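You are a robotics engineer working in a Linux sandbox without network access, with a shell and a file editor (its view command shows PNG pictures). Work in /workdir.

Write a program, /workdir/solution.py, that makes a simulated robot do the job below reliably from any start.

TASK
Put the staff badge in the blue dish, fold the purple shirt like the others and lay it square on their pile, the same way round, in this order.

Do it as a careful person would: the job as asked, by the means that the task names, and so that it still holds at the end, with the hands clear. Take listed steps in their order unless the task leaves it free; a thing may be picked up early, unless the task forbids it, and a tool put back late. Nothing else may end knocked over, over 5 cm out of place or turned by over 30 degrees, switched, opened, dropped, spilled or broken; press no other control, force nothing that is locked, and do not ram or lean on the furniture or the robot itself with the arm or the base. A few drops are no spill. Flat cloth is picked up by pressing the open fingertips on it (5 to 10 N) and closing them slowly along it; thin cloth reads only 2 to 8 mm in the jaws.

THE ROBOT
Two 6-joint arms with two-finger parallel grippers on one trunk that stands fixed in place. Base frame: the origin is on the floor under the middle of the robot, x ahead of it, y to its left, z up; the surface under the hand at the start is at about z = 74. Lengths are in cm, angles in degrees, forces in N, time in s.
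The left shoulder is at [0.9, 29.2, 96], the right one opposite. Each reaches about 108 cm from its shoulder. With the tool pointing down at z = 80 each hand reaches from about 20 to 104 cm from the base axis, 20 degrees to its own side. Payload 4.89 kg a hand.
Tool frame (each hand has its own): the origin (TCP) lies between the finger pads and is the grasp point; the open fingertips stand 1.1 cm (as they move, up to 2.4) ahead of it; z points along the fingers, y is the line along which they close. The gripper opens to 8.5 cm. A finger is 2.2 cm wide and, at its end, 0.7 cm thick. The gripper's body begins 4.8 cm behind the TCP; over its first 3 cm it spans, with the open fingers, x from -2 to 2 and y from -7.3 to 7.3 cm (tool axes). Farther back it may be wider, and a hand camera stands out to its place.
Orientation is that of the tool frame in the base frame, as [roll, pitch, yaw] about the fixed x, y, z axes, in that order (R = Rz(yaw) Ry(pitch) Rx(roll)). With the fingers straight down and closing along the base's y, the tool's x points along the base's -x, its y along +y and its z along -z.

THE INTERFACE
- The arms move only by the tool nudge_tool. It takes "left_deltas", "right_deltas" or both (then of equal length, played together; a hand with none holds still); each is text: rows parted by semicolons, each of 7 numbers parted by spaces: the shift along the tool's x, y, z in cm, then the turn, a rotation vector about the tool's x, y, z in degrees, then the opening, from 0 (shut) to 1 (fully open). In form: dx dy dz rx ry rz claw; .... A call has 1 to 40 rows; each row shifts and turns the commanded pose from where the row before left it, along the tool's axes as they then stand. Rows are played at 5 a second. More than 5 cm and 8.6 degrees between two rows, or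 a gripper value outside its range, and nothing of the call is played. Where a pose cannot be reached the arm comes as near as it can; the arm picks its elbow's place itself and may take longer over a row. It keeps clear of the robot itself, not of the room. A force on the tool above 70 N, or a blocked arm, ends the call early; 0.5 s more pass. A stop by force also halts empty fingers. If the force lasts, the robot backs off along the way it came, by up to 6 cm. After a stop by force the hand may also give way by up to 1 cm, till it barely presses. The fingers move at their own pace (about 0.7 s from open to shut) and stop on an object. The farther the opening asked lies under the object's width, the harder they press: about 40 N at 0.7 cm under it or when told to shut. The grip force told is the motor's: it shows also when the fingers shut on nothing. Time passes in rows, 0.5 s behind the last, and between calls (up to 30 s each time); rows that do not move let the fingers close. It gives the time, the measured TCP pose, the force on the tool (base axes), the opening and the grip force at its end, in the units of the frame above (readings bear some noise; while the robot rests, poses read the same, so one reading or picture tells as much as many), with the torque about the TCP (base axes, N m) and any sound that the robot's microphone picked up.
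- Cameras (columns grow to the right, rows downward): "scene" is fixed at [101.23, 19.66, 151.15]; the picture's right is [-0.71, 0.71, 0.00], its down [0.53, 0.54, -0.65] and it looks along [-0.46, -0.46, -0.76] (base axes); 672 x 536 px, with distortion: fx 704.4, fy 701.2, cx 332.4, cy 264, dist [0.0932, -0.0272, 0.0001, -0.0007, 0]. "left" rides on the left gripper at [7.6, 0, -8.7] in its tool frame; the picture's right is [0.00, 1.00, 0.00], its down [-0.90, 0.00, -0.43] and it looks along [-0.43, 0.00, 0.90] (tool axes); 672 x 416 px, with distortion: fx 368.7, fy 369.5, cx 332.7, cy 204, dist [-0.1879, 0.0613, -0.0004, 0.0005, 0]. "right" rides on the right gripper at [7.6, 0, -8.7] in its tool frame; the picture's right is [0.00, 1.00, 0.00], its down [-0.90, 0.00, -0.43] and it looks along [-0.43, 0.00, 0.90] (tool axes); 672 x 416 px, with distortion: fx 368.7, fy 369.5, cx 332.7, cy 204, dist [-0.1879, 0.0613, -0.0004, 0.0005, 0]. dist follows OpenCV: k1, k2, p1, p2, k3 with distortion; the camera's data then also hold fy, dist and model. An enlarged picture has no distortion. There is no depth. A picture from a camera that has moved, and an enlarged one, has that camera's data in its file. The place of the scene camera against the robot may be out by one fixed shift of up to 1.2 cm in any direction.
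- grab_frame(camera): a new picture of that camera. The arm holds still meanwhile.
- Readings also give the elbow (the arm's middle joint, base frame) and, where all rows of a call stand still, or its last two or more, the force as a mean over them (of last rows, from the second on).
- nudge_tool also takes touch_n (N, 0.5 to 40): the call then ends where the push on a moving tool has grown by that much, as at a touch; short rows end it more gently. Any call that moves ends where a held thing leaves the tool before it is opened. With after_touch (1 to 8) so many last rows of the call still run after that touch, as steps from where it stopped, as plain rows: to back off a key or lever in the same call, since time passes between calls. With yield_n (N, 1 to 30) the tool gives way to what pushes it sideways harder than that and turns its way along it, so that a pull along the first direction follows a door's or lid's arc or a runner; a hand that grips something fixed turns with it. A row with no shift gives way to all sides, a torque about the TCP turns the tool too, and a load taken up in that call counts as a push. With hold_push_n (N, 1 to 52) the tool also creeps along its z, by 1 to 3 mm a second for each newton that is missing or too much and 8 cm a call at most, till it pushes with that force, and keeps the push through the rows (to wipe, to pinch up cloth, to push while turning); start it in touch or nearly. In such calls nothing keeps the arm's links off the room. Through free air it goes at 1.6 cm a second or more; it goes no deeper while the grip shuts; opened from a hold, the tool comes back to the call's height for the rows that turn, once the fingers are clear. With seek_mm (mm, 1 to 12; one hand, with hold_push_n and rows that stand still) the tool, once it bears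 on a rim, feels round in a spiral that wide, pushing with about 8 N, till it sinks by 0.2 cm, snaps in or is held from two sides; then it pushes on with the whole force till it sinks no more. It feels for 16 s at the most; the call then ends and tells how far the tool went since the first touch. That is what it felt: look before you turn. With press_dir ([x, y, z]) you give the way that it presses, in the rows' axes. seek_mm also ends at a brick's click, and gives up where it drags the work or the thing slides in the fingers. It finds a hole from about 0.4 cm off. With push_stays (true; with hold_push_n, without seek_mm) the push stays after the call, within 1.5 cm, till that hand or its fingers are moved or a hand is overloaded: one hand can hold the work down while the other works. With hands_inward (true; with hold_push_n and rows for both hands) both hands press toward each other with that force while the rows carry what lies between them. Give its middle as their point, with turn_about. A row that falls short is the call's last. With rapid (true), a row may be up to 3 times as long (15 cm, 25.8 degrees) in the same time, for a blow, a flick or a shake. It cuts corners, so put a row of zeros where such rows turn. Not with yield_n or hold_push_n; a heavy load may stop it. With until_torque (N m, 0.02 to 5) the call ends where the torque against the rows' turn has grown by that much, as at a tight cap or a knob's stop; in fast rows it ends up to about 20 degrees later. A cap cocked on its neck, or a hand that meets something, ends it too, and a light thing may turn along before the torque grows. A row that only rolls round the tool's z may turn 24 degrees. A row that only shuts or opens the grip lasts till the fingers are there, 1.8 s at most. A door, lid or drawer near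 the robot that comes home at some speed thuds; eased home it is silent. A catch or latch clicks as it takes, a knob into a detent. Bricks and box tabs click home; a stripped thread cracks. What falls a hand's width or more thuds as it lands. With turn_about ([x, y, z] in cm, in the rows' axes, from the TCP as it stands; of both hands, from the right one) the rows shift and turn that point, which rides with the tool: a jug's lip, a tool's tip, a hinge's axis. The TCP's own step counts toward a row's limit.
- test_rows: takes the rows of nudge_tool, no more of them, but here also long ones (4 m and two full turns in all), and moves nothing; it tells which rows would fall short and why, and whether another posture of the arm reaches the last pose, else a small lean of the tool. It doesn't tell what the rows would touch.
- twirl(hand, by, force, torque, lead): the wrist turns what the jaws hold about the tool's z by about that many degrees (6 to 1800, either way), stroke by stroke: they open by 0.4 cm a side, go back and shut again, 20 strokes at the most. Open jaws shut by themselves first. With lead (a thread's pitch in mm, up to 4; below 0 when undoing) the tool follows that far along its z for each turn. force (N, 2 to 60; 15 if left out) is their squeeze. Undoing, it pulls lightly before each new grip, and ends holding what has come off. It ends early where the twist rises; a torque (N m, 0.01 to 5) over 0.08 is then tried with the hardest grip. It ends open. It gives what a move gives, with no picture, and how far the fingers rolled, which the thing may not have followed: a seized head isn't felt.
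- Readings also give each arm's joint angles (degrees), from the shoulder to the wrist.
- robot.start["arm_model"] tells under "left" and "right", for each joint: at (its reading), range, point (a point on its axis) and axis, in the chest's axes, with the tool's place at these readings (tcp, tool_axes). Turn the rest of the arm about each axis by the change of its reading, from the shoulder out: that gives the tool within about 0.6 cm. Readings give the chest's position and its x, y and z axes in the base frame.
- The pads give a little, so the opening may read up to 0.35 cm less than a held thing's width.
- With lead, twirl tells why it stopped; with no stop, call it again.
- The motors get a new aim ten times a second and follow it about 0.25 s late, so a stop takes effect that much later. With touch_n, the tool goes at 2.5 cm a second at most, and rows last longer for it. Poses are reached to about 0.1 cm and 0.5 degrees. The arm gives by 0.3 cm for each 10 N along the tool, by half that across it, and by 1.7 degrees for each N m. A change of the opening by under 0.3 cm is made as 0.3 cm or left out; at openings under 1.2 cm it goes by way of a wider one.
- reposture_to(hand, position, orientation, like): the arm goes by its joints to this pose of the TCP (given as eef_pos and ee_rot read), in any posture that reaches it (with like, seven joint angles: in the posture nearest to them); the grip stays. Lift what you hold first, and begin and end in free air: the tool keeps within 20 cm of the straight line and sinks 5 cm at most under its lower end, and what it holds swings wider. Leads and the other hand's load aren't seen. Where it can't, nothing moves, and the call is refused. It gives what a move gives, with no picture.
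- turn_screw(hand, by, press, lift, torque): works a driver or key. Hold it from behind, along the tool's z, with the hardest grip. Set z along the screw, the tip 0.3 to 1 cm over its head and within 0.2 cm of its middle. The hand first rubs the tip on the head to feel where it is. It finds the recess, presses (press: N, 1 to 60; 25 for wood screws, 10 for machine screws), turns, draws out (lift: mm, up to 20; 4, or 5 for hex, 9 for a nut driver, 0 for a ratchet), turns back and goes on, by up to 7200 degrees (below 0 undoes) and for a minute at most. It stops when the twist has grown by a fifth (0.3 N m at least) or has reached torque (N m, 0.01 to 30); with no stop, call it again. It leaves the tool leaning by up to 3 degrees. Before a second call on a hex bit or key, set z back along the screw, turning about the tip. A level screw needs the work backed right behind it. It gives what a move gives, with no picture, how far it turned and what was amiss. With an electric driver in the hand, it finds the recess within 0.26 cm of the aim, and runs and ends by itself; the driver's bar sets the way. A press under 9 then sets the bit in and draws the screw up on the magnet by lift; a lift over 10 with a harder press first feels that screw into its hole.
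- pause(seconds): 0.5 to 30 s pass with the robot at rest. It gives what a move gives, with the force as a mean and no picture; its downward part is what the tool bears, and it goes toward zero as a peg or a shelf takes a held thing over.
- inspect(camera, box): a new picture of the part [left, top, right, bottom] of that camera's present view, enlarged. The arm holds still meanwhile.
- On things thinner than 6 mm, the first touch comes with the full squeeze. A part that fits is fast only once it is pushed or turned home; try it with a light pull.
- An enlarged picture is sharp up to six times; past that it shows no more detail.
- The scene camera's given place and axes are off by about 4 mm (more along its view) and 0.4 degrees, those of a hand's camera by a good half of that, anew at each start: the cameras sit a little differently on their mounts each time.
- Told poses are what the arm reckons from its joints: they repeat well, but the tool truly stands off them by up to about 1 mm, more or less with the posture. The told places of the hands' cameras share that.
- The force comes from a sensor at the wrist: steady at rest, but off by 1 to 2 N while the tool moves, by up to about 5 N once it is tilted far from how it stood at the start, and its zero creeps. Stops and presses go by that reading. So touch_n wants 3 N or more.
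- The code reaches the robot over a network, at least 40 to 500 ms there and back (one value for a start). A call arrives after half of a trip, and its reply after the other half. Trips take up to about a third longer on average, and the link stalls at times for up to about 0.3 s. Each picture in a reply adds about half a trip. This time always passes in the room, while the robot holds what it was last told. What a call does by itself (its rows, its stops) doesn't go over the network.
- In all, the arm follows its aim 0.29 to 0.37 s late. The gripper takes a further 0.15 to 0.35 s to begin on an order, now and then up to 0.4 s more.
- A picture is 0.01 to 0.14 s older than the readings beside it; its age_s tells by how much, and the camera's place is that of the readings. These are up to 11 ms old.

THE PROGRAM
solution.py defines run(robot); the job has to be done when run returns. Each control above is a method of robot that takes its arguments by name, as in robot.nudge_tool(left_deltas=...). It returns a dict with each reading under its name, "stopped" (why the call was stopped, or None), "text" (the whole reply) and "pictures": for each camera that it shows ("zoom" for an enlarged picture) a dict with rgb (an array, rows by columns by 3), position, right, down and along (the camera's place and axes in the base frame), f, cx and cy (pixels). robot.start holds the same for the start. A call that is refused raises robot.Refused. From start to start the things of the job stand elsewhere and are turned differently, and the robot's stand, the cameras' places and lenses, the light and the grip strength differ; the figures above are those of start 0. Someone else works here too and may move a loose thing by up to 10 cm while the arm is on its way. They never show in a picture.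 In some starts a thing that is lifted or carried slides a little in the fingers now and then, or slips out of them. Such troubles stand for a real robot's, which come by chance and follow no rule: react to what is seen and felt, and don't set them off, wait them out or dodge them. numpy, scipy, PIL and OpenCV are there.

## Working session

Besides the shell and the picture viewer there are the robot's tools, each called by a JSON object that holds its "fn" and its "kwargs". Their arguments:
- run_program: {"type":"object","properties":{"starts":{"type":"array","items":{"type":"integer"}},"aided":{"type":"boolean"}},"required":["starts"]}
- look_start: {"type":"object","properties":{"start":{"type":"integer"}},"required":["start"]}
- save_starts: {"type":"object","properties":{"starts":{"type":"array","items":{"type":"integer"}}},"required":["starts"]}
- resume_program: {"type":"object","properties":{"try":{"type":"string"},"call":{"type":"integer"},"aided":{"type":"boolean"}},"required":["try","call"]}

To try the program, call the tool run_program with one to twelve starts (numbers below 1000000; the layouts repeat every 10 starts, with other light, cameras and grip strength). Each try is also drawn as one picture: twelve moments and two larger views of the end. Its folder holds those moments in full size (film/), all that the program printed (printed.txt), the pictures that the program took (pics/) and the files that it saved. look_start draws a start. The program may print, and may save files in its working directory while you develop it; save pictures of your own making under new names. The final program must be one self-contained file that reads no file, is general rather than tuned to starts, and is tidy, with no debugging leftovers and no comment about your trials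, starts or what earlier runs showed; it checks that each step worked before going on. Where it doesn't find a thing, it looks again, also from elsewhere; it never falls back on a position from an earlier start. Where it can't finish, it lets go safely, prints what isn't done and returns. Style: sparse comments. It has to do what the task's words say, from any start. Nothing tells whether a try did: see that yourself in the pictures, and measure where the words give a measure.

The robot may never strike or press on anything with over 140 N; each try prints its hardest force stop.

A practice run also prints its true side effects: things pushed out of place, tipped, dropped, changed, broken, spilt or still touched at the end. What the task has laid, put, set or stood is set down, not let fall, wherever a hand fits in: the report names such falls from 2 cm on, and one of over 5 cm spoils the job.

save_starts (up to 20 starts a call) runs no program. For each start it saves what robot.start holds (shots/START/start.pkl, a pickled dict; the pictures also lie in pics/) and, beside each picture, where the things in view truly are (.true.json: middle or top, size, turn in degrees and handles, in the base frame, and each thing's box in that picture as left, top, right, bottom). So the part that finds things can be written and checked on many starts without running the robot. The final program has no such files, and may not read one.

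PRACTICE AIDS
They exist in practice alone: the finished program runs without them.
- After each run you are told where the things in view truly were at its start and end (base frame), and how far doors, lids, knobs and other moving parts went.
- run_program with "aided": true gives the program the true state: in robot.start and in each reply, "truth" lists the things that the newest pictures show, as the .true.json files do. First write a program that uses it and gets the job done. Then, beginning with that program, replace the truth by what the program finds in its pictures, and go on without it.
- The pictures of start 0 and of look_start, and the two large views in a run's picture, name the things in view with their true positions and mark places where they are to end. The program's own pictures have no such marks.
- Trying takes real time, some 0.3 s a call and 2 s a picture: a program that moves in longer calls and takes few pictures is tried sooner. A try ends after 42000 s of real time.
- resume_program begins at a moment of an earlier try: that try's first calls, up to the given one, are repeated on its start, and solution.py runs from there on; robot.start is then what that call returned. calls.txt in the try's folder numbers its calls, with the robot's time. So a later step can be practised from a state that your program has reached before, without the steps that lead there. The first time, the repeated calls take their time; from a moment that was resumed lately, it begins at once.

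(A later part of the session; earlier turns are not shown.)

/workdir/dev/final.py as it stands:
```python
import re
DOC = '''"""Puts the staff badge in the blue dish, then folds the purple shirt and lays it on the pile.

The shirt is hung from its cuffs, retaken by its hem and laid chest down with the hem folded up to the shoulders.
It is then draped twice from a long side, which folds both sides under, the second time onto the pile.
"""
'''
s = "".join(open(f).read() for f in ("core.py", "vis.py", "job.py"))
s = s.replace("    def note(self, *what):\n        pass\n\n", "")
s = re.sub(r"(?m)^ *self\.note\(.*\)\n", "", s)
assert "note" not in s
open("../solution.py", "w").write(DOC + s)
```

```bash
cd /workdir/dev; ls; wc -l core.py vis.py job.py; cat job.py
```

```text
an.py
base.py
build.sh
cam.py
chk.py
chk4.py
chk5.py
core.py
core_v019.py
core_v022.py
core_v024.py
dbg.py
e1.py
e2.py
e3.py
e4.py
f1.py
f2.py
f3.py
f4.py
f5.py
f6.py
fake.py
fin.py
final.py
ft.py
hook.py
hook_v022.py
job.py
job_v015.py
job_v017.py
job_v018.py
job_v019.py
job_v020.py
job_v021.py
job_v022.py
job_v023.py
job_v024.py
kin.py
mk.py
mm.py
mont.py
ov.py
s1.py
solution_v024.py
st.py
st2.py
sv.py
t1.py
t2.py
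t3.py
tb.py
th.py
tp.py
up.py
vis.py
vis_v018.py
vis_v022.py
vis_v024.py
x1.py
x1_v022.py
x2.py
  180 core.py
  268 vis.py
  693 job.py
 1141 total


SHIRT_LENGTH, SHIRT_WIDTH, CUFF_TO_HEM = 71.3, 47.6, 44.8
COLLAR_OUT = 10.6  # how far the collar hangs over the table's edge for the cross fold
HANG_AXIS = vec(66, -7)  # where the shirt is held up in the air
SLANT = 120  # the heading of the first side fold, which both arms can reach
GRIP_DEPTH, GRIP_SPAN = 4.2, 25.3  # the two pinches on that fold
CORNER_DEPTH = 6.0  # the pinch on the cross fold's corner


def need(condition, otherwise):
    if not condition:
        raise Trouble(otherwise)


def first(candidates, score):
    """The first candidate that scores above zero, or else the best."""
    best, top = None, -math.inf
    for candidate in candidates:
        value = score(candidate)
        if value > 0:
            return candidate
        if value > top:
            best, top = candidate, value
    return best


def together(*paths):
    """Joins lists of legs so that they are played side by side."""
    return [{k: v for leg in legs for k, v in leg.items()} for legs in itertools.zip_longest(*paths, fillvalue={})]


def drape(body, side):
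    """The way of a held edge, as distances from its end and heights, that folds a hanging cloth under at body."""
    landing = 2 * body - side - 4
    return [(landing - 8, side + 15), (landing, side + 1), (body + 3, body + 3), (body - 2, body - 2.5),
            (16, 15.5), (9, 8.5), (4, 4.5), (0, 2.3)]


def within(inner, outer, slack):
    """Whether one rectangle lies inside another."""
    for axis, size in ((outer.yaw, outer.long), (outer.yaw + 90, outer.short)):
        a = math.radians(inner.yaw - axis)
        half = (inner.long * abs(math.cos(a)) + inner.short * abs(math.sin(a))) / 2
        if abs((inner.mid - outer.mid) @ along(axis)[:2]) + half > size / 2 + slack:
            return False
    return True


class Job(Rig):
    lane = None  # the y along which the shirt is spread

    def note(self, *what):
        pass

    def clear(self, hand, *poses):
        return min(margin(hand, pose, self.wall) for pose in poses)

    def lookout(self, hand, shift=0.0):
        y = SIDE[hand] * 21 + shift
        return (*aim(vec(52, y, 136), vec(88, y, 74)), JAW)

    def overhead(self, hand, x, y, height=50):
        """A view down on a spot of the table, from as near above it as the arm allows."""
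        views = (aim(vec(x - back, y, self.table + height), vec(x + 5, y, self.table)) for back in range(14, 42, 2))
        return (*first(views, lambda pose: self.clear(hand, pose) - 1), JAW)

    def survey(self):
        """Finds the pile, the table's limits and its height."""
        for shift in (0, 14, min(0, self.pos["right"][1] + 21) / 2):
            self.go({h: self.lookout(h, shift) for h in HANDS})
            pics = [self.look(h) for h in HANDS]
            piles, heaps = zip(*(find_garments(p, 74) for p in pics))
            pile = piles[0] or piles[1]
            heap = heaps[0] if heaps[1] is None else heaps[1]
            if pile and heap is not None:
                break
        else:
            raise Trouble("the pile or the loose shirt is not in sight")
        self.pile_top = match_height(pics, pile.mid, 11, np.arange(68, 90, 0.25))[0]
        v, top = find_table(pics[0], self.pile_top - 3, heap)
        free = v.depth(top) * (np.hypot(v.x - 6, v.y - 42) < 86) * (v.y < pile.mid[1]) * (v.y > heap[1])
        spot = vec(*v.best(free), self.pile_top + 0.5)
        self.go({"left": tips(spot + 8 * UP, down())}, {"left": tips(spot, down())})
        need(self.go({"left": tips(spot - 12 * UP, down())}, step=0.4, touch_n=4), "the table was not felt")
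        self.table = self.tip("left")[2] + 0.03 * self.force("left")[2]
        self.edge, end = table_limits(*find_table(pics[1], self.table, heap))
        self.wall = end - 0.3
        self.feel_edge(spot[1])
        self.go({"left": (self.pos["left"] + vec(-2, 0, 20),)}, {"left": self.overhead("left", *pile.mid, 54)})
        pic = self.look("left")
        self.pile_top = match_height([pics[0], pic], pile.mid, 11, self.pile_top + np.arange(-2, 2, 0.1))[0] + 0.1
        v = TopView(pic, self.pile_top, around(pile.mid, 26))
        blobs = v.blobs(v.cloth, 300)
        need(blobs, "the pile is not in sight")
        self.pile, self.pile_print = v.squared(blobs[0]), find_print(v, blobs[0])
        self.width_wanted, self.length_wanted = self.pile.short + 0.8, self.pile.long + 0.9
        self.beside_pile = self.pile.mid[1] - self.pile.short / 2 - 0.7
        self.heap = heap
        self.note("survey", self.table, self.edge, self.wall, self.pile_top, self.pile, self.pile_print, heap)
        return pics

    def feel_edge(self, y):
        front = vec(self.edge - 4, y, self.table)
        self.go({"left": (self.pos["left"] + 8 * UP,)}, *({"left": tips(front + z * UP, down())} for z in (8, -2)))
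        need(self.go({"left": (self.pos["left"] + 6 * AHEAD,)}, step=0.3, touch_n=3.5), "the table's edge was not felt")
        self.note("edge", self.edge)
        self.edge = self.tip("left")[0] + 1.1
        self.go({"left": (self.pos["left"] - 1.5 * AHEAD,)})

    def bench(self):
        return (self.edge + 0.5, self.edge + 55), (self.wall, self.beside_pile)

    def near(self, point, half=17):
        (x0, x1), ys = around(point, half)
        return (max(x0, self.edge - 0.5), x1), ys

    def find_small_things(self, pics):
        """The badge and the dish; looks afresh, and from elsewhere, while one is missing."""
        badge = dish = None
        for shift in (None, 0, -8, 10):
            if shift is not None:
                self.go({"right": (self.pos["right"] + UP * max(0, self.table + 22 - self.pos["right"][2]),)},
                        {"right": self.lookout("right", max(shift, self.wall + 46))})
                pics = [self.look(c) for c in ("scene", "left", "right")]
            for pic in reversed(pics):
                badge = badge or find_badge(pic, self.table + 0.8, self.bench(), plain=bool(shift))
                dish = dish or find_dish(pic, self.table, self.bench())
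            if badge and dish:
                return badge, dish
        raise Trouble("the badge or the dish is not in sight")

    def over_dish(self, dish, lean):
        """The badge goes across the dish, the fingers leaning toward the wall to keep the wrist off it."""
        heading = (dish.yaw + 90) % 180 - 180
        at = vec(*dish.mid, self.table + 1.3)
        if lean > 0:
            options = [facing(heading, lean + more, 180) for more in (0, 4, 8, 12)]
        else:
            options = [facing(heading, more - lean) for more in (0, 4, 8)]
        return first((tips(at, r, 3.4) for r in options), lambda pose: self.clear("right", pose))

    def badge_grip(self, badge, dish):
        """A leaning grip that suits both the badge and the dish."""
        def pose(lean, heading):
            return tips(vec(*badge.mid, self.table + 0.95), facing(heading, abs(lean), 180 * (lean > 0)), 3.4)

        options = [(sign * lean, badge.yaw + half) for sign in (1, -1) for lean in (30, 36, 20) for half in (0, 180)]
        lean, heading = first(options, lambda o: min(
            self.clear("right", pose(*o), gaze(pose(*o)[1], vec(*badge.mid, self.table), 27)),
            1 + self.clear("right", self.over_dish(dish, o[0])) - 10 * abs(
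                abs(self.over_dish(dish, o[0])[1][2, 2]) - math.cos(math.radians(o[0])))))
        return pose(lean, heading), lean

    def close_look(self, finder, z, thing, pose, rise=0.2):
        """Looks at a thing from near, and follows it if it has been moved."""
        for _ in range(3):
            view = gaze(pose(thing)[1], vec(*thing.mid, self.table), 27, rise)
            if self.go({"right": view}):
                return None, None
            pic = self.look("right")
            seen = finder(pic, z, self.near(thing.mid))
            if seen is None or np.linalg.norm(seen.mid - thing.mid) < 3:
                return seen, pic
            thing = seen
        return None, None

    def take_badge(self, badge, dish):
        self.go({"right": (*gaze(self.badge_grip(badge, dish)[0][1], vec(*badge.mid, self.table), 27), 6.5)})
        badge, _ = self.close_look(lambda *a: find_badge(*a) or find_badge(*a, plain=True), self.table + 0.9, badge,
                                   lambda b: self.badge_grip(b, dish)[0])
        if badge is None:
            return None
        (p, r, _), lean = self.badge_grip(badge, dish)
        self.note("badge", badge, lean)
        self.go({"right": (p + 8 * UP, r, 5.8 if within(badge, dish, 3) else 6.5)}, {"right": (p + 2.5 * UP,)})
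        if self.go({"right": (p,)}, step=0.5, touch_n=7) and self.pos["right"][2] > p[2] + 1.2:
            return None
        self.go({"right": (None, None, 0.8)})
        return lean if 1.2 < self.width("right") < 4.2 else None

    def put_badge(self, dish, lean):
        """Gives the dish once the badge has been let go in it."""
        def held():
            return self.pos["right"] + self.rot["right"][:, 2] * reach(3.4)

        r = self.over_dish(dish, lean)[1]
        lane = vec(min(held()[0], self.edge + 10), (held()[1] + dish.mid[1]) / 2, self.table + 10)
        if self.go({"right": (self.pos["right"] + 5 * UP,), "step": 2.5}, {"right": tips(lane, r, 3.4)[:2]}):
            return None
        seen, pic = self.close_look(find_dish, self.table, dish, lambda d: self.over_dish(d, lean), 0.29)
        if seen is None and self.width("right") > 1.2:
            sightings = (find_dish(self.look(c), self.table, self.bench()) for c in ("left", "scene"))
            seen = next(filter(None, sightings), None)
            seen = dish if seen is None or np.linalg.norm(seen.mid - dish.mid) < 2.5 else seen
        if self.width("right") < 1.2:
            return None
        p, r, _ = self.over_dish(seen, lean)
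        if pic:
            way, top = along(seen.yaw + 90), held() + 0.65 * UP
            p = p - way * np.clip((find_band(pic, top) - top) @ way, -1.5, 1.5)
        self.note("dish", seen, p)
        if self.go({"right": (p + 7 * UP, r)}, {"right": (p + 2.4 * UP,)}):
            return None
        self.go({"right": (p - UP,)}, step=0.4, touch_n=4)
        self.go({"right": (None, None, self.width("right") + 1.2)})
        self.go({"right": (self.pos["right"] + 4 * UP,), "step": 2},
                {"right": (*gaze(r, vec(*seen.mid, self.table), 27), JAW)})
        return seen

    def release_badge(self):
        if self.asked["right"] < 1 and 2.2 < self.width("right") < 4.2:
            self.go({"right": (self.pos["right"] - 25 * UP,)}, step=0.7, touch_n=5)
        self.go({"right": (None, None, 6.5)})

    def stow_badge(self):
        pics = self.survey()
        for _ in range(6):
            badge, self.dish = self.find_small_things(pics)
            lean = self.take_badge(badge, self.dish)
            dish = self.put_badge(self.dish, lean) if lean else None
            pics = []
            if dish:
                pic = self.look("right")
                self.dish = find_dish(pic, self.table, self.near(dish.mid)) or dish
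                badge = find_badge(pic, self.table + 1.3, self.near(dish.mid), plain=True)
                self.note("placed", badge, self.dish)
                if badge and within(badge, self.dish, -0.2):
                    return
            else:
                self.release_badge()
        raise Trouble("the badge would not stay in the dish")

    def holding(self, *hands):
        return all(0.06 < self.width(h) < 2.2 for h in hands)

    def carry(self, *legs, step=4.5, most=14):
        """Moves with the cloth in both hands, and makes sure that it stays there."""
        stopped = self.go(*legs, step=step, most=most)
        need(not stopped and self.holding(*HANDS), "the shirt slipped or snagged")

    def pinch(self, grips, opening=4.5):
        """Presses open fingertips on cloth and shuts them; grips maps a hand to a spot and an orientation."""
        low = {h: tips(vec(*spot, self.table + 0.3), r, opening) for h, (spot, r) in grips.items()}
        self.go(*({h: (p - back * r[:, 2], r, w) for h, (p, r, w) in low.items()} for back in (12, 3)))
        self.go(low, step=0.5, touch_n=11)
        self.go({h: (self.pos[h] + 0.15 * UP, None, 0.0) for h in grips})
        return self.holding(*grips)

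    def see_cloth(self, hand, z, box):
        """A view from above and the largest piece of cloth in it; looks from elsewhere if there is none."""
        for shift in (None, vec(-4, 0, 6), vec(0, -SIDE[hand] * 8, 0)):
            if shift is not None:
                self.go({hand: (self.pos[hand] + shift,)})
            v = TopView(self.look(hand), z, box)
            blobs = v.blobs(v.opened(v.cloth, 0.5), 150)
            if blobs:
                return v, blobs[0]
        raise Trouble("the shirt is not in sight")

    def pick_shirt(self):
        self.go({"right": (self.pos["right"] + vec(0, 6, 6), None, JAW)},
                {"right": self.overhead("right", self.heap[0] - 3, max(self.heap[1] + 8, self.wall + 26))})
        v, blob = self.see_cloth("right", self.table + 1.5, self.bench())
        spots = find_lobes(v, blob)
        if not spots:
            return False
        spot = spots[0] + 2.0 * unit(spots[0] - v.points(blob).mean(0))
        self.note("lobes", spots, spot)
        self.go({"left": self.watch(30)})
        return self.pinch({"right": (spot, down(0, 12))})

    def watch(self, bearing):
        """The left hand's view of the hanging shirt."""
        r = facing(-bearing, 60)
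        return vec(*HANG_AXIS, self.table + 43) - 38 * along(-bearing) - r @ CAM_AT, r, JAW

    def hang(self, twist):
        """Lifts the shirt clear and gives the ends that hang lowest."""
        top = tips(vec(*HANG_AXIS, self.table + 96), facing(20 + twist, 90))
        stopped = self.go({"right": top, "left": self.watch(104)}, {"rows": 3}, most=14)
        need(not stopped and self.holding("right"), "the shirt slipped or snagged")
        pics = [self.look("left")]
        for bearing in (82, 60):
            self.go({"left": self.watch(bearing)})
            pics.append(self.look("left"))
        ends = hanging_ends(pics, HANG_AXIS)
        self.note("tips", ends)
        return ends

    def catch(self, end):
        """Takes a hanging end in the air, one finger going between it and the rest."""
        r, across = facing(end.heading, 60), along(end.heading + 90)
        p = end.point + 3.6 * UP + 0.7 * along(end.heading)
< truncated lines 362-501 >
...hang in corners.values()]
            need(min(hangs) > -10 and max(hangs) < 16, "the hem does not lie at the table's edge")
            if min(hangs) < 1.6 or max(hangs) > (6.5 if tries_left > 2 else 7.2):
                self.shift_hem(corners)
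                continue
            stopped = self.go(*together(*(self.hook(h, *c, -SIDE[h] * 90) for h, c in corners.items())))
            self.note("edge grasp")
            if not stopped and self.holding(*HANDS):
                return vec(*hangs) - 0.6
            self.let_go(HANDS, 6.0, 12)
        raise Trouble("the hem could not be taken")

    def lay_face_down(self, depths):
        """From the hem: lays the shirt chest down, the shoulders over the front edge, and folds the hem up to them."""
        e, half, drop = self.edge, self.half_span(), 0.5 * (depths[0] - depths[1]) + 0.3
        length = SHIRT_LENGTH - depths.mean() - COLLAR_OUT
        self.fold = fold = e - COLLAR_OUT + self.length_wanted
        panel = e + length - fold - 4.4
        high = (e - 6, length), (e + 4, 68), (fold + 4.5, panel + 4), (e + 24, 46)
        rots = self.leaning(60, [(x, z, half) for x, z in high], 90)
        low = self.leaning(55, [(fold - panel, 2, half), (fold - 8, 14, half)], 90)

        def at(x, z, **leg):
            return self.pair(x, z, half, low if z < 16 else rots, drop * (z > 2), **leg)

        self.carry({h: (self.pos[h] + vec(1, 0, 8),) for h in HANDS}, at(e + 10, 30), at(e + 4, 68))
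        self.note("hem hang")
        self.carry(at(e - 6, 66, step=2.5), at(e - 6, length - 1, step=3), at(e + 5, length - 1), step=3.5)
        self.note("edge contact")
        self.carry(*(at(e + length - lag(z, 7), z) for z in (48, 38)), at(fold + 4.5, panel + 4),
                   *(at(fold - panel + lag(z), z) for z in (panel - 2, 14, 7, 1.8)), step=3.5)
        self.note("hem laid")
        self.let_go(HANDS)

    def reaching(self, hand, point, r, opening=0.0, toward=None):
        """The fingertips at a point, leaned from orientation r as far as the arm's reach needs."""
        if toward is None:
            toward = math.degrees(math.atan2(point[1] - SIDE[hand] * 42, point[0] - 6))
        return first((tips(point, turn(along(toward - 90), lean) @ r, opening) for lean in range(0, 60, 3)),
                     lambda pose: self.clear(hand, pose) - 0.8)

    def flat_shirt(self, origin, heading):
        """The points of the shirt on the table, as distances from an origin along a heading and to its left."""
        box = (self.edge - 1, self.edge + 48), (self.lane - 30, self.beside_pile - 1.2)
        v, blob = self.see_cloth("right", self.table + 1.2, box)
        points = v.points(blob) - origin[:2]
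        return points @ along(heading)[:2], points @ along(heading + 90)[:2]

    def rim_pinch(self, hand, rim, inward, depth, yaw, tilt, toward=None):
        """The pose for a pinch across the cloth's rim, the outer fingertip pressing on the table."""
        opening = (depth + 1.0) / math.cos(math.radians(tilt))
        spot = vec(*rim[:2], self.table) + (depth - 1.0) / 2 * along(inward)
        r = self.reaching(hand, spot + UP, down(yaw, tilt, inward), opening, toward)[1]
        return tips(spot + UP * (1.1 * abs(r[2, 0]) + opening / 2 * abs(r[2, 1]) - 0.2), r, opening)

    def press(self, poses):
        for h, pose in poses.items():
            self.go({h: pose}, step=0.5, touch_n=12)
        self.note("pressed")

    def take_side(self):
        """The left hand hooks the left shoulder, the right hand pinches the corner behind it."""
        def hook():
            return self.hook("left", self.lane + out, self.overhang(pic, self.lane + out), 90)

        pic = self.front_pictures(["left"])["left"]
        # The shoulder slopes up behind the hem; it is hooked where enough of it still hangs over.
        out = np.clip(min(u + (self.overhang(pic, self.lane + u) - 4.5) / 0.6 for u in range(13, 18)), 16, 21)
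        self.note("overhangs", [self.overhang(pic, self.lane + u) for u in (0, 4, 7, 10, 14, 17, 20, 23, 26)], out)
        self.go({"left": (self.pos["left"] + vec(0, 16, 0),)})
        self.go({"right": self.overhead("right", self.fold - 14, self.lane + 10, 42)})
        s, t = self.flat_shirt(vec(self.fold, self.lane), 0)
        fold = np.median([s[abs(t - u) < 1].max(initial=-99) for u in range(-8, 9, 2)]) - 0.2
        need(abs(fold) < 4, "the cross fold is out of place")
        rim = np.median([t[abs(s - fold + d) < 0.3].max(initial=0) for d in (1.5, 2, 2.6, 3.2, 4)])
        need(18 < rim < 29, "the doubled shirt does not lie straight")
        # The corner is often pleated; the inner finger goes past the pleat.
        inner = self.lane + rim - CORNER_DEPTH
        corner = vec(self.fold + fold - 2.4, min(self.lane + rim, self.beside_pile - 3.1))
        p, r, opening = pose = self.rim_pinch("right", corner, -90, corner[1] - inner, 0, 4, 0)
        self.note("rim", rim, self.fold + fold - self.edge)
        self.go(*together([{"right": (p + 12 * UP, r, opening)}, {"right": (p + 3 * UP,)}], hook()))
        self.note("hooked")
        if self.width("left") < 0.32:
            self.let_go(["left"], 6.0)
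            out -= 2
            self.go(*hook())
        self.press({"right": pose})
        self.sweep(["right"], -LEFT)
        self.note("corner")
        need(self.holding(*HANDS), "the side could not be taken")
        return {"left": out - 1.65, "right": inner - self.lane - 0.4}

    def fold_on_table(self, grips):
        """Drapes the shirt chest up from one side, the other side folded under; gives the crease's middle."""
        span = (self.tip("right") - self.tip("left"))[0] - 0.3
        start, held = (self.tip("left") + self.tip("right")) / 2, dict(self.rot)
        grip = np.mean(list(grips.values()))
        crease = vec(self.edge + 18, self.beside_pile - 12.5, self.table) - span / 2 * along(SLANT)
        inward = along(SLANT + 90)
        body = grip + self.width_wanted / 2 + 4.7
        end = crease + (body - 2.4) * inward

        def both(mid, heading, roll=90, pull=UP):
            spots = {h: mid + SIDE[h] * span / 2 * along(heading) + pull * (grips[h] - grip) * roll / 90 for h in HANDS}
            return {"left": tips(spots["left"], turn(UP, heading - 180) @ held["left"] @ turn(UP, roll)),
                    "right": self.reaching("right", spots["right"], down(heading - 180))}

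        path = [end - u * inward + z * UP for u, z in drape(body, grip + SHIRT_WIDTH / 2)]
        rise = vec(*start[:2], self.table + 40) + vec(-2, -14, 0)
        self.carry({"left": (self.pos["left"] + vec(0, -1, 5), held["left"] @ turn(UP, 30)),
                    "right": (self.pos["right"] + vec(0, -1, 5),)},
                   both(start + vec(0, -7, 20), 180, 75), both(rise, 165), both(path[0], SLANT), {"rows": 2},
                   step=4, most=6)
        self.note("side hang")
        self.carry(*(both(p, SLANT) for p in path[1:4]),
                   *(both(p, SLANT, 90, unit(p - crease)) for p in path[4:-1]), step=3, most=8)
        self.note("side laid")
        self.let_go(HANDS, 3.5, 11)
        return crease

    def sweep(self, hands, inward):
        """Shuts the jaws while each hand follows its outer finger, so that the inner one keeps the layers pinned."""
        for rest, rows in ((0.35, 4), (0.0, 2)):
            leg = {"rows": rows}
            for h in hands:
                old, new = self.asked[h], self.asked[h] * rest
                back = max(0.1, reach(new) - reach(old) - 0.25)
                leg[h] = self.pos[h] - back * self.rot[h][:, 2] + (old - new) / 2 * inward, None, new
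            self.go(leg)
        self.go({}, {h: (self.pos[h] + 1.2 * UP,) for h in hands})

    def take_crease(self, mid):
        """Pinches both ends of the crease that lies about a point; gives the grips' depths and the shirt's length."""
        inward = along(SLANT + 90)
        self.go({"left": (self.pos["left"] + vec(0, 0, 16),), "right": (self.pos["right"] + vec(5, -3, 16),)},
                {"left": self.overhead("left", self.edge, self.beside_pile + 22, 42),
                 "right": self.overhead("right", mid[0], mid[1] + 2, 44)})
        s, t = self.flat_shirt(mid, SLANT)

        def rim(at):
            return np.median([t[abs(s - at - d) < 0.3].min(initial=99) for d in (-1, -0.5, 0, 0.5, 1)])

        fold = np.median([s[abs(t - rim(-6) - d) < 0.4].min(initial=99) for d in range(3, 9)])
        spots = {"right": fold + 2.4, "left": fold + 2.4 + GRIP_SPAN}
        self.note("laid", fold, [rim(fold + d) for d in (2.4, 8, 14, 20, 26, 30, 33)], [s[abs(t - rim(10) - d) < 0.5].max(initial=0) - fold for d in (1, 3, 5, 7, 9, 14, 21)])
        self.note("cross", [s[abs(t - rim(-6) - d) < 0.4].min(initial=99) for d in (3, 6, 10, 14, 18, 22)])
        need(all(abs(rim(at)) < 7 for at in spots.values()), "the side fold is out of place")
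        # Where the crease bulges out, its inner layers lie farther in.
        depths = {h: np.clip(rim(spots["right"]) - rim(at) + 1.8, GRIP_DEPTH, 6) for h, at in spots.items()}
        thin = HANDS
        for again in (False, True):
            if again:
                self.go({h: (self.pos[h] - 3 * inward, None, 6.0) for h in thin} | {"rows": 4})
                depths.update({h: depths[h] + 1.3 for h in thin})
            poses = {h: self.rim_pinch(h, mid + spots[h] * along(SLANT) + rim(spots[h]) * inward,
                                       SLANT + 90, depths[h], SLANT, 8) for h in thin}
            self.go({h: (p + vec(0, 0, 6) if again else p + vec(-3, 0, 14), r, w) for h, (p, r, w) in poses.items()},
                    {h: (p + 4 * UP,) for h, (p, _, _) in poses.items()})
            self.press(poses)
            self.sweep(thin, inward)
            self.note("crease", depths)
            thin = [h for h in thin if self.width(h) < 0.52]
            if not thin:
                break
        need(self.holding(*HANDS), "the crease could not be taken")
        shoulder = s[abs(t - rim(spots["left"]) - 2) < 0.5].max(initial=0) - fold
        self.note("shoulder", shoulder)
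        return depths, np.clip(shoulder + 0.6, self.pile.long - 2, self.pile.long + 2)

    def fold_on_pile(self, depths, length):
        """Swings the shirt round by its crease and drapes it on the pile, which makes the second side fold."""
        pile, width, held = self.pile, self.width_wanted, GRIP_DEPTH - 0.9
        span = (self.tip("left") - self.tip("right")) @ along(SLANT) - 0.5
        start, inward, back = (self.tip("left") + self.tip("right")) / 2, along(pile.yaw + 90), along(SLANT + 90)
        ahead = along(pile.yaw)
        end = vec(*pile.mid, self.pile_top) + (span / 2 + 2.5 - length / 2) * ahead - (width / 2 - held) * inward
        body = width - held + 0.65

        def both(mid, heading, *tilts, slack=-UP):
            spots = {h: mid + SIDE[h] * span / 2 * along(heading) + 0.6 * (depths[h] - GRIP_DEPTH) * slack
                     for h in HANDS}
            return {h: self.reaching(h, spots[h], down(heading, tilt, heading + 90)) for h, tilt in zip(HANDS, tilts)}

        # The flap lands a little toward the collar, which keeps it off the pile's front edge.
        path = [(end + u * inward + z * UP + 1.6 * min(1, (z - 2) / 22) * ahead,
                 unit(max(0, body - z) * inward - z * UP))
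                for u, z in drape(body, (width + SHIRT_WIDTH) / 2 - held - 1.8)]
        tilts = [(-10, 40), (-10, 45), (-5, 45), (5, 45), (15, 50), (25, 55), (30, 55)]
        rise = start + 14 * back + 36 * UP
        top = vec(*rise[:2], path[0][0][2])
        self.carry({h: (self.pos[h] + 2 * back + 5 * UP,) for h in HANDS}, step=3.5)
        self.note("raised")
        self.carry(both(start + 8 * back + 20 * UP, SLANT, 0, 0), both(rise, SLANT - 10, 0, 5), step=3.5, most=5)
        self.note("lifted")
        self.carry(*(both(top + (path[0][0] - top) * f ** 2, SLANT + f * (pile.yaw - SLANT), -10 * f, 35 * f)
                     for f in (0.3, 0.55, 0.8, 1)), {"rows": 2}, step=4, most=5)
        self.note("swung")
        self.carry(*(both(p, pile.yaw, *tilt, slack=slack) for (p, slack), tilt in zip(path[1:], tilts)),
                   step=2.5, most=5)
        self.note("draped")
        self.leave_pile(inward)

    def leave_pile(self, inward):
        p, r = dict(self.pos), dict(self.rot)

        def away(back, aside, up):
            shift = vec(-up / 2, 0, up) - aside * inward
            return {h: self.reaching(h, p[h] + (reach(2.6) - back) * r[h][:, 2] + shift, r[h], 2.6) for h in HANDS}

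        self.go({h: (p[h] + 0.6 * UP, None, 2.6) for h in HANDS}, {"rows": 2},
                away(1, 1, 0.6) | {"rows": 3}, away(2.5, 4, 0) | {"rows": 3}, most=5)
        self.go(away(3, 7, 12))

    def check_pile(self):
        self.go({"right": tips(vec(self.edge - 2, self.lane - 10, self.table + 30), down(), JAW),
                 "left": self.overhead("left", *self.pile.mid, 52)})
        v, blob = self.see_cloth("left", self.pile_top + 2, around(self.pile.mid, 26))
        self.note("top", v.box(blob), v.squared(blob), self.pile, find_print(v, blob), self.pile_print)
        need(within(v.box(blob), self.pile, 2.8), "it does not lie square on the pile")
        if self.pile_print is not None:
            mark = find_print(v, blob)
            need(mark is not None and np.linalg.norm(mark - self.pile_print) < 5, "it does not lie the same way round")

    def fold_shirt(self):
        self.choose_lane(2.5)
        self.take_cuffs()
        self.lay_hem()
        self.choose_lane()
        self.lay_face_down(self.take_hem())
        self.crease = self.fold_on_table(self.take_side())

    def stack_shirt(self):
        self.fold_on_pile(*self.take_crease(self.crease))
        self.check_pile()

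    def set_down(self):
        """Lowers what the hands still hold onto the table, lets go and draws back."""
        high = [h for h in HANDS if self.lane is not None and self.holding(h) and self.tip(h)[2] > self.table + 10]
        if high:
            spots = {h: vec(self.edge + 20, self.lane + SIDE[h] * 13, self.table) for h in high}
            self.go(*({h: self.reaching(h, p + z * UP, down()) for h, p in spots.items()} for z in (35, 8)), most=6)
        self.release_badge()
        self.let_go(HANDS, 6.0)
        self.go({h: (self.pos[h] + UP * max(0, self.robot.start[h + "_eef_pos"][2] - self.pos[h][2]),) for h in HANDS})


def run(robot):
    job = Job(robot)
    steps = {"putting the badge in the dish": job.stow_badge, "folding the shirt": job.fold_shirt,
             "laying it on the pile": job.stack_shirt}
    for i, step in enumerate(steps.values()):
        try:
            step()
        except (Trouble, robot.Refused, IndexError, ValueError) as trouble:
            print("Not done: %s (%s)." % ("; ".join(list(steps)[i:]), trouble))
            with contextlib.suppress(robot.Refused):
                job.set_down()
            return
    print("Done.")
```

```bash
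cd /workdir/dev; cat core.py; cat x1.py hook.py build.sh
```

```text
import contextlib
import itertools
import math
from collections import namedtuple

import cv2
import numpy as np
from scipy import ndimage
from scipy.spatial.transform import Rotation

HANDS = ("left", "right")
SIDE = {"left": 1, "right": -1}
AHEAD, LEFT, UP = np.eye(3)
JAW = 8.5
CAM_AT = np.array([7.6, 0, -8.7])
CAM_AXES = np.array([[0, 1, 0], [-0.903, 0, -0.43], [-0.43, 0, 0.903]]).T


class Trouble(Exception):
    """A step did not work."""


def vec(*a):
    return np.array(a, float)


def unit(v):
    return np.asarray(v, float) / (np.linalg.norm(v) + 1e-12)


def along(heading):
    return vec(math.cos(math.radians(heading)), math.sin(math.radians(heading)), 0)


def turn(axis, degrees):
    return Rotation.from_rotvec(unit(axis) * degrees, degrees=True).as_matrix()


def down(yaw=0.0, lean=0.0, toward=0.0):
    """Fingers down, turned by yaw about the vertical, their tips leaned toward a heading."""
    return turn(along(toward - 90), lean) @ turn(UP, yaw) @ np.diag([-1.0, 1.0, -1.0])


def facing(heading, lean, roll=0.0):
    """Fingers leaned toward a heading; at roll 0 the jaws are level and the camera is underneath."""
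    return down(heading + roll, lean, heading)


def aim(eye, target, fingers=AHEAD):
    """The pose that has the hand camera look from eye at target, the fingers on the given side of the picture."""
    a = unit(target - eye)
    d = unit(fingers - a * (a @ fingers))
    r = Rotation.from_matrix(np.column_stack([np.cross(d, a), d, a]) @ CAM_AXES.T).as_matrix()
    return eye - r @ CAM_AT, r


def gaze(r, target, distance, rise=0.2):
    """The pose of orientation r that shows target above the fingers."""
    return target - r @ (distance * unit(CAM_AXES @ (0, -rise, 1)) + CAM_AT), r


def reach(opening):
    """How far the fingertips stand ahead of the TCP."""
    return 2.4 - 5.7 * (1 - math.sqrt(1 - (max(0, opening / 2 - 0.62) / 5.7) ** 2))


def tips(point, r, opening=0.0):
    """The pose that has the middle of the fingertips at a point."""
    return point - r[:, 2] * reach(opening), r, opening


def lag(z, sag=3.0):
    """How much nearer a slack cloth's end is when it is held at a height than when it lies."""
    return math.sqrt(z * z + 2 * sag * z) - sag * math.acosh(1 + z / sag)


def posture(hand, p, r):
    """An arm's joint angles, its spare reach, and how far right its elbow or wrist gets."""
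    mirror = vec(1, -SIDE[hand], 1)
    base = vec(6, -42, 96)
    z, x = r[:, 2] * mirror, r[:, 0] * mirror
    w = p * mirror - 24.2 * z - base
    radius = math.sqrt(max(w[0] ** 2 + w[1] ** 2 - 13.4 ** 2, 1e-6))
    q1 = math.degrees(math.atan2(w[1], w[0]) - math.atan2(13.4, radius))
    out, across = along(q1), along(q1 + 90)
    u = unit(np.cross(z, across))
    a, b = radius - 10 * u @ out, w[2] - 10 * u[2]
    span = math.hypot(a, b)
    q3 = math.acos(np.clip((span ** 2 - 42.5 ** 2 - 39.2 ** 2) / (2 * 42.5 * 39.2), -1, 1))
    q2 = math.atan2(a, b) - math.atan2(39.2 * math.sin(q3), 42.5 + 39.2 * math.cos(q3))
    rest = [q2, q3, q2 + q3 - math.atan2(-u[2], u @ out), math.acos(np.clip(z @ across, -1, 1)),
            math.atan2(np.cross(-u, x) @ z, -u @ x)]
    right = min((base[1] + k * out[1]) * mirror[1] for k in (a, 42.5 * math.sin(q2)))
    return vec(q1, *np.degrees(rest)), 81.7 - span if radius > 6 else -99, right


def margin(hand, pose, wall):
    """Roughly how many cm a pose is clear of the arm's limits and of the wall."""
    q, spare, right = posture(hand, *pose[:2])
    return min(spare - 0.3, right - wall - 8, (159 - q[2]) / 3, (268 - q[3]) / 3, (q[3] + 60) / 3,
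               (72 - abs(q[4] - 90)) / 3, (174 - abs(q[5])) / 3)


def turning(hand, start, end):
    """The turn between two poses as a function of progress, rolling the way the wrist allows."""
    (p, r), (q, s) = start[:2], end[:2]
    z = r.T @ s[:, 2]
    swing = unit(np.cross(UP, z)) * math.acos(np.clip(z[2], -1, 1))
    roll = Rotation.from_matrix(Rotation.from_rotvec(-swing).as_matrix() @ r.T @ s).as_rotvec(degrees=True)[2]

    def at(f):
        return r @ Rotation.from_rotvec(swing * f).as_matrix() @ turn(UP, roll * f)

    if abs(roll) > 15:
        wrist = [posture(hand, p + f * (q - p), at(f))[0][5] for f in np.linspace(0, 1, 7)]
        if np.abs(np.diff(wrist)).max() > 200:
            roll -= math.copysign(360, roll)
    return at, math.hypot(math.degrees(np.linalg.norm(swing)), roll)


class Rig:
    """The robot, moved by legs: dicts of hand -> (position, orientation, opening), None where unchanged."""

    def __init__(self, robot):
        self.robot = robot
        self.take(robot.start)
        self.asked = {h: min(JAW, self.width(h)) if self.width(h) > 1.5 else 0.0 for h in HANDS}

    def take(self, reply):
        self.last = reply
        self.pos = {h: vec(*reply[h + "_eef_pos"]) for h in HANDS}
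        self.rot = {h: Rotation.from_euler("xyz", reply[h + "_ee_rot"], degrees=True).as_matrix() for h in HANDS}

    def width(self, hand):
        return self.last[hand + "_grip_width"]

    def force(self, hand):
        return vec(*self.last[hand + "_wrist_force"])

    def tip(self, hand):
        return self.pos[hand] + self.rot[hand][:, 2] * reach(self.width(hand))

    def plan(self, legs, step, spin):
        state = {h: (self.pos[h], self.rot[h], self.asked[h]) for h in HANDS}
        path = {h: [] for h in HANDS if any(h in leg for leg in legs)}
        for leg in legs:
            count, moves = leg.get("rows", 1), {}
            for h in path:
                goal = tuple(old if new is None else new for old, new in zip(state[h], (*leg.get(h, ()), *[None] * 3)))
                at, angle = turning(h, state[h], goal)
                far = np.linalg.norm(goal[0] - state[h][0])
                count = max(count, math.ceil(far / leg.get("step", step) - 1e-6), math.ceil(angle / spin - 1e-6))
                moves[h], state[h] = (state[h], goal, at), goal
            for h, ((p, _, c), (q, _, d), at) in moves.items():
                path[h] += [(p + f * (q - p), at(f), c + f * (d - c)) for f in np.arange(1, count + 1) / count]
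        return path

    def rows(self, hand, poses):
        p, r, rows = self.pos[hand], self.rot[hand], []
        for q, s, opening in poses:
            row = (*r.T @ (q - p), *Rotation.from_matrix(r.T @ s).as_rotvec(degrees=True), np.clip(opening / JAW, 0, 1))
            rows.append(" ".join("%.3f" % v for v in row))
            p, r = q, s
        return "; ".join(rows)

    def go(self, *legs, step=4.5, spin=8.0, most=22, **options):
        """Plays the legs, in calls of at most so many rows; gives the reason if the robot stopped early."""
        path = self.plan(legs, step, spin)
        count = max(map(len, path.values()))
        size = math.ceil(count / math.ceil(count / (40 if options else most)))
        for i in range(0, count, size):
            part = {h: poses[i:i + size] for h, poses in path.items()}
            self.take(self.robot.nudge_tool(**{h + "_deltas": self.rows(h, v) for h, v in part.items()}, **options))
            self.asked.update({h: poses[-1][2] for h, poses in part.items()})
            if self.last["stopped"]:
                return self.last["stopped"]

    def look(self, camera):
        pic = dict(self.robot.grab_frame(camera=camera)["pictures"][camera], on_hand=camera != "scene")
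        return {**pic, **{k: vec(*pic[k]) for k in ("position", "right", "down", "along")}}


THIN = dict(left=0.52, right=0.52)
def run(robot):
    globals().update(VARIANT.get(NUM, {}))
    print("variant", VARIANT.get(NUM))
    j = Dev(robot)
    j.snap = ("corner", "side hang", "raised", "swung")
    try:
        j.stow_badge(); j.fold_shirt(); j.save()
        try: j.stack_shirt()
        except Trouble as t: print("CHECK", t)
        j.shirt()
    except Trouble as t:
        print("TROUBLE", t); j.look("scene"); j.shirt()
    j.note("end")

VARIANT = {n: {} for n in (120, 121, 122, 123, 124, 125, 126, 127, 128, 129, 130, 133)}


import os, re, time, pickle
T0 = time.time()
np.set_printoptions(precision=1, suppress=True, linewidth=200)
def fmt(v):
    if isinstance(v, (float, np.floating)): return "%.1f" % v
    if isinstance(v, dict): return "{" + ", ".join("%s:%s" % (k, fmt(x)) for k, x in v.items()) + "}"
    if isinstance(v, (list, tuple, np.ndarray)): return "(" + " ".join(fmt(x) for x in v) + ")"
    return str(v)
NUM = re.findall(r"start(\d+)", os.getcwd())
NUM = int(NUM[-1]) if NUM else -1
KEEP = ("table", "edge", "wall", "pile_top", "pile", "heap", "dish", "lane", "half", "fold", "width_wanted", "length_wanted", "beside_pile", "pile_print", "crease")
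def skeleton(hand, p, r):
    m = vec(1, -SIDE[hand], 1); base = vec(6, -42, 96)
    q = np.radians(posture(hand, p, r)[0])
    out, across = along(math.degrees(q[0])), along(math.degrees(q[0]) + 90)
    z = r[:, 2] * m; w2 = p * m - 24.2 * z
    el = base + 42.5 * (math.sin(q[1]) * out + math.cos(q[1]) * UP)
    w1 = w2 - 10 * unit(np.cross(z, across)) - 13.4 * across
    w1b = w1 + 13.4 * across
    segs = [("upper", base + 13.8 * across, el + 13.8 * across, 5.5), ("elbow", el - 4 * across, el + 16 * across, 6), ("fore", el, w1, 4.2),
            ("w1", w1 - 2 * across, w1b, 4.5), ("w2", w1b + 0.3 * (w1b - w2), w2, 4.5), ("w3", w2 - 3 * z, p * m - 10 * z, 4.5)]
    segs = [(n, a * m, b * m, k) for n, a, b, k in segs]
    return segs + [("jaw", p + r @ (0, -5, -6), p + r @ (0, 5, -6), 2.5), ("fing", p + r @ (0, 0, -6), p + r @ (0, 0, 2), 2), ("cam", p + r @ (4, 0, -10), p + r @ (10, 0, -10), 2.8)]
def gap(L, R):
    t = np.linspace(0, 1, 9)[:, None]
    A, B = skeleton("left", *L[:2]), skeleton("right", *R[:2])
    return min((np.linalg.norm((a + t * (b - a))[:, None] - (c + t * (d - c))[None], axis=2).min() - k - l, n, m) for n, a, b, k in A for m, c, d, l in B)
class Dev(Job):
    calls = 0
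    check = False
    def note(self, *what):
        s = " | ".join("%s %s w%.2f F%s" % (h[0], fmt(self.tip(h)), self.width(h), fmt(self.force(h))) for h in HANDS)
        print("#%d t%.0f r%.0f" % (self.calls, self.last["t"], time.time() - T0), " ".join(fmt(w) for w in what), "||", s, flush=True)
        if what[0] in self.snap:
            self.look("scene"); self.shirt()
    snap = ()
    def shirt(self):
        for t in self.truth:
            if t["name"] == "purple work shirt":
                print("    true own", fmt(t["own_corners"]), "neck", fmt(t["neck"]), "top", t["top_z"], flush=True)
                return t
    def look(self, camera):
        self.calls += 1
        r = self.robot.grab_frame(camera=camera)
        self.truth = r.get("truth", [])
        pic = dict(r["pictures"][camera], on_hand=camera != "scene")
        return {**pic, **{k: vec(*pic[k]) for k in ("position", "right", "down", "along")}}
    slow = 0
    def take(self, reply):
        now = time.time()
        if hasattr(self, "t_last"):
            self.calls += 1
            if now - self.t_last > 330: print("    SLOW #%d %.0f s" % (self.calls, now - self.t_last))
        self.t_last = now
        Job.take(self, reply)
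    def go(self, *legs, step=4.5, spin=8.0, **options):
        path = self.plan(legs, step, spin)
        for h, poses in path.items():
            m = [margin(h, p, getattr(self, "wall", -58.5)) for p in poses]
            if min(m) < -0.7:
                i = int(np.argmin(m)); q, sp, rt = posture(h, *poses[i][:2])
                print("    WARN #%d" % self.calls, h, "row %d/%d m %.1f" % (i, len(m), m[i]), fmt(poses[i][0]), fmt(q), "spare %.1f right %.1f" % (sp, rt))
        if self.check:
            n = max(map(len, path.values()))
            g = [gap(*(path[h][i] if h in path else (self.pos[h], self.rot[h]) for h in HANDS)) for i in range(n)]
            i = min(range(n), key=lambda k: g[k][0])
            if g[i][0] < 3: print("    WARN #%d near row %d/%d" % (self.calls, i, n), fmt(g[i]))
        out = Job.go(self, *legs, step=step, spin=spin, **options)
        if out and "as was asked" not in out: print("    STOP #%d" % self.calls, out[:110])
        elif not out:
            for h, poses in path.items():
                if np.linalg.norm(poses[-1][0] - self.pos[h]) > 0.9: print("    SHORT #%d" % self.calls, h, fmt(poses[-1][0]), fmt(self.pos[h]))
        return out
    def save(self):
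        pickle.dump({k: (tuple(getattr(self, k)) if k in ("pile", "dish") else getattr(self, k)) for k in KEEP if hasattr(self, k)}, open("/workdir/tmp/state_%d.pkl" % NUM, "wb"))
    def load(self):
        for k, v in pickle.load(open("/workdir/tmp/state_%d.pkl" % NUM, "rb")).items():
            setattr(self, k, Box(*v) if k in ("pile", "dish") else v)
    def pile_views(self):
        t = self.shirt(); print("    final", t and {k: t[k] for k in t if k in ("centre", "size", "yaw", "top_z")})
        m = vec(*self.pile.mid, self.pile_top)
        self.go({"left": (*aim(m + vec(-16, 22, 44), m + vec(2, 0, 0)), JAW), "right": (*aim(m + vec(-28, -36, 17), m + vec(0, 0, 0), LEFT), JAW)})
        self.look("right")
        self.go({"right": (vec(58, -25, 105), down(), JAW)})
        self.go({"left": (*aim(m + vec(-40, 6, 14), m + vec(0, 0, 0), -LEFT), JAW)})
        self.look("left")
    def peek(self):
        self.go({"right": self.overhead("right", self.edge + 12, self.lane, 44)})
        self.look("right")
    def top_views(self):
        e = self.edge
        self.go({h: self.overhead(h, e + 14, self.lane + SIDE[h] * 15, 52) for h in HANDS})
        pics = {h: self.look(h) for h in HANDS}
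        self.shirt()
        return pics
#!/bin/bash
# build.sh dev | final
cd /workdir/dev
if [ "$1" = dev ]; then cat core.py vis.py job.py hook.py x1.py | sed -e 's/self.width(h) < 0.52/self.width(h) < THIN[h]/' > ../solution.py
else python3 final.py; fi
python3 -m py_compile ../solution.py && wc -l ../solution.py
```

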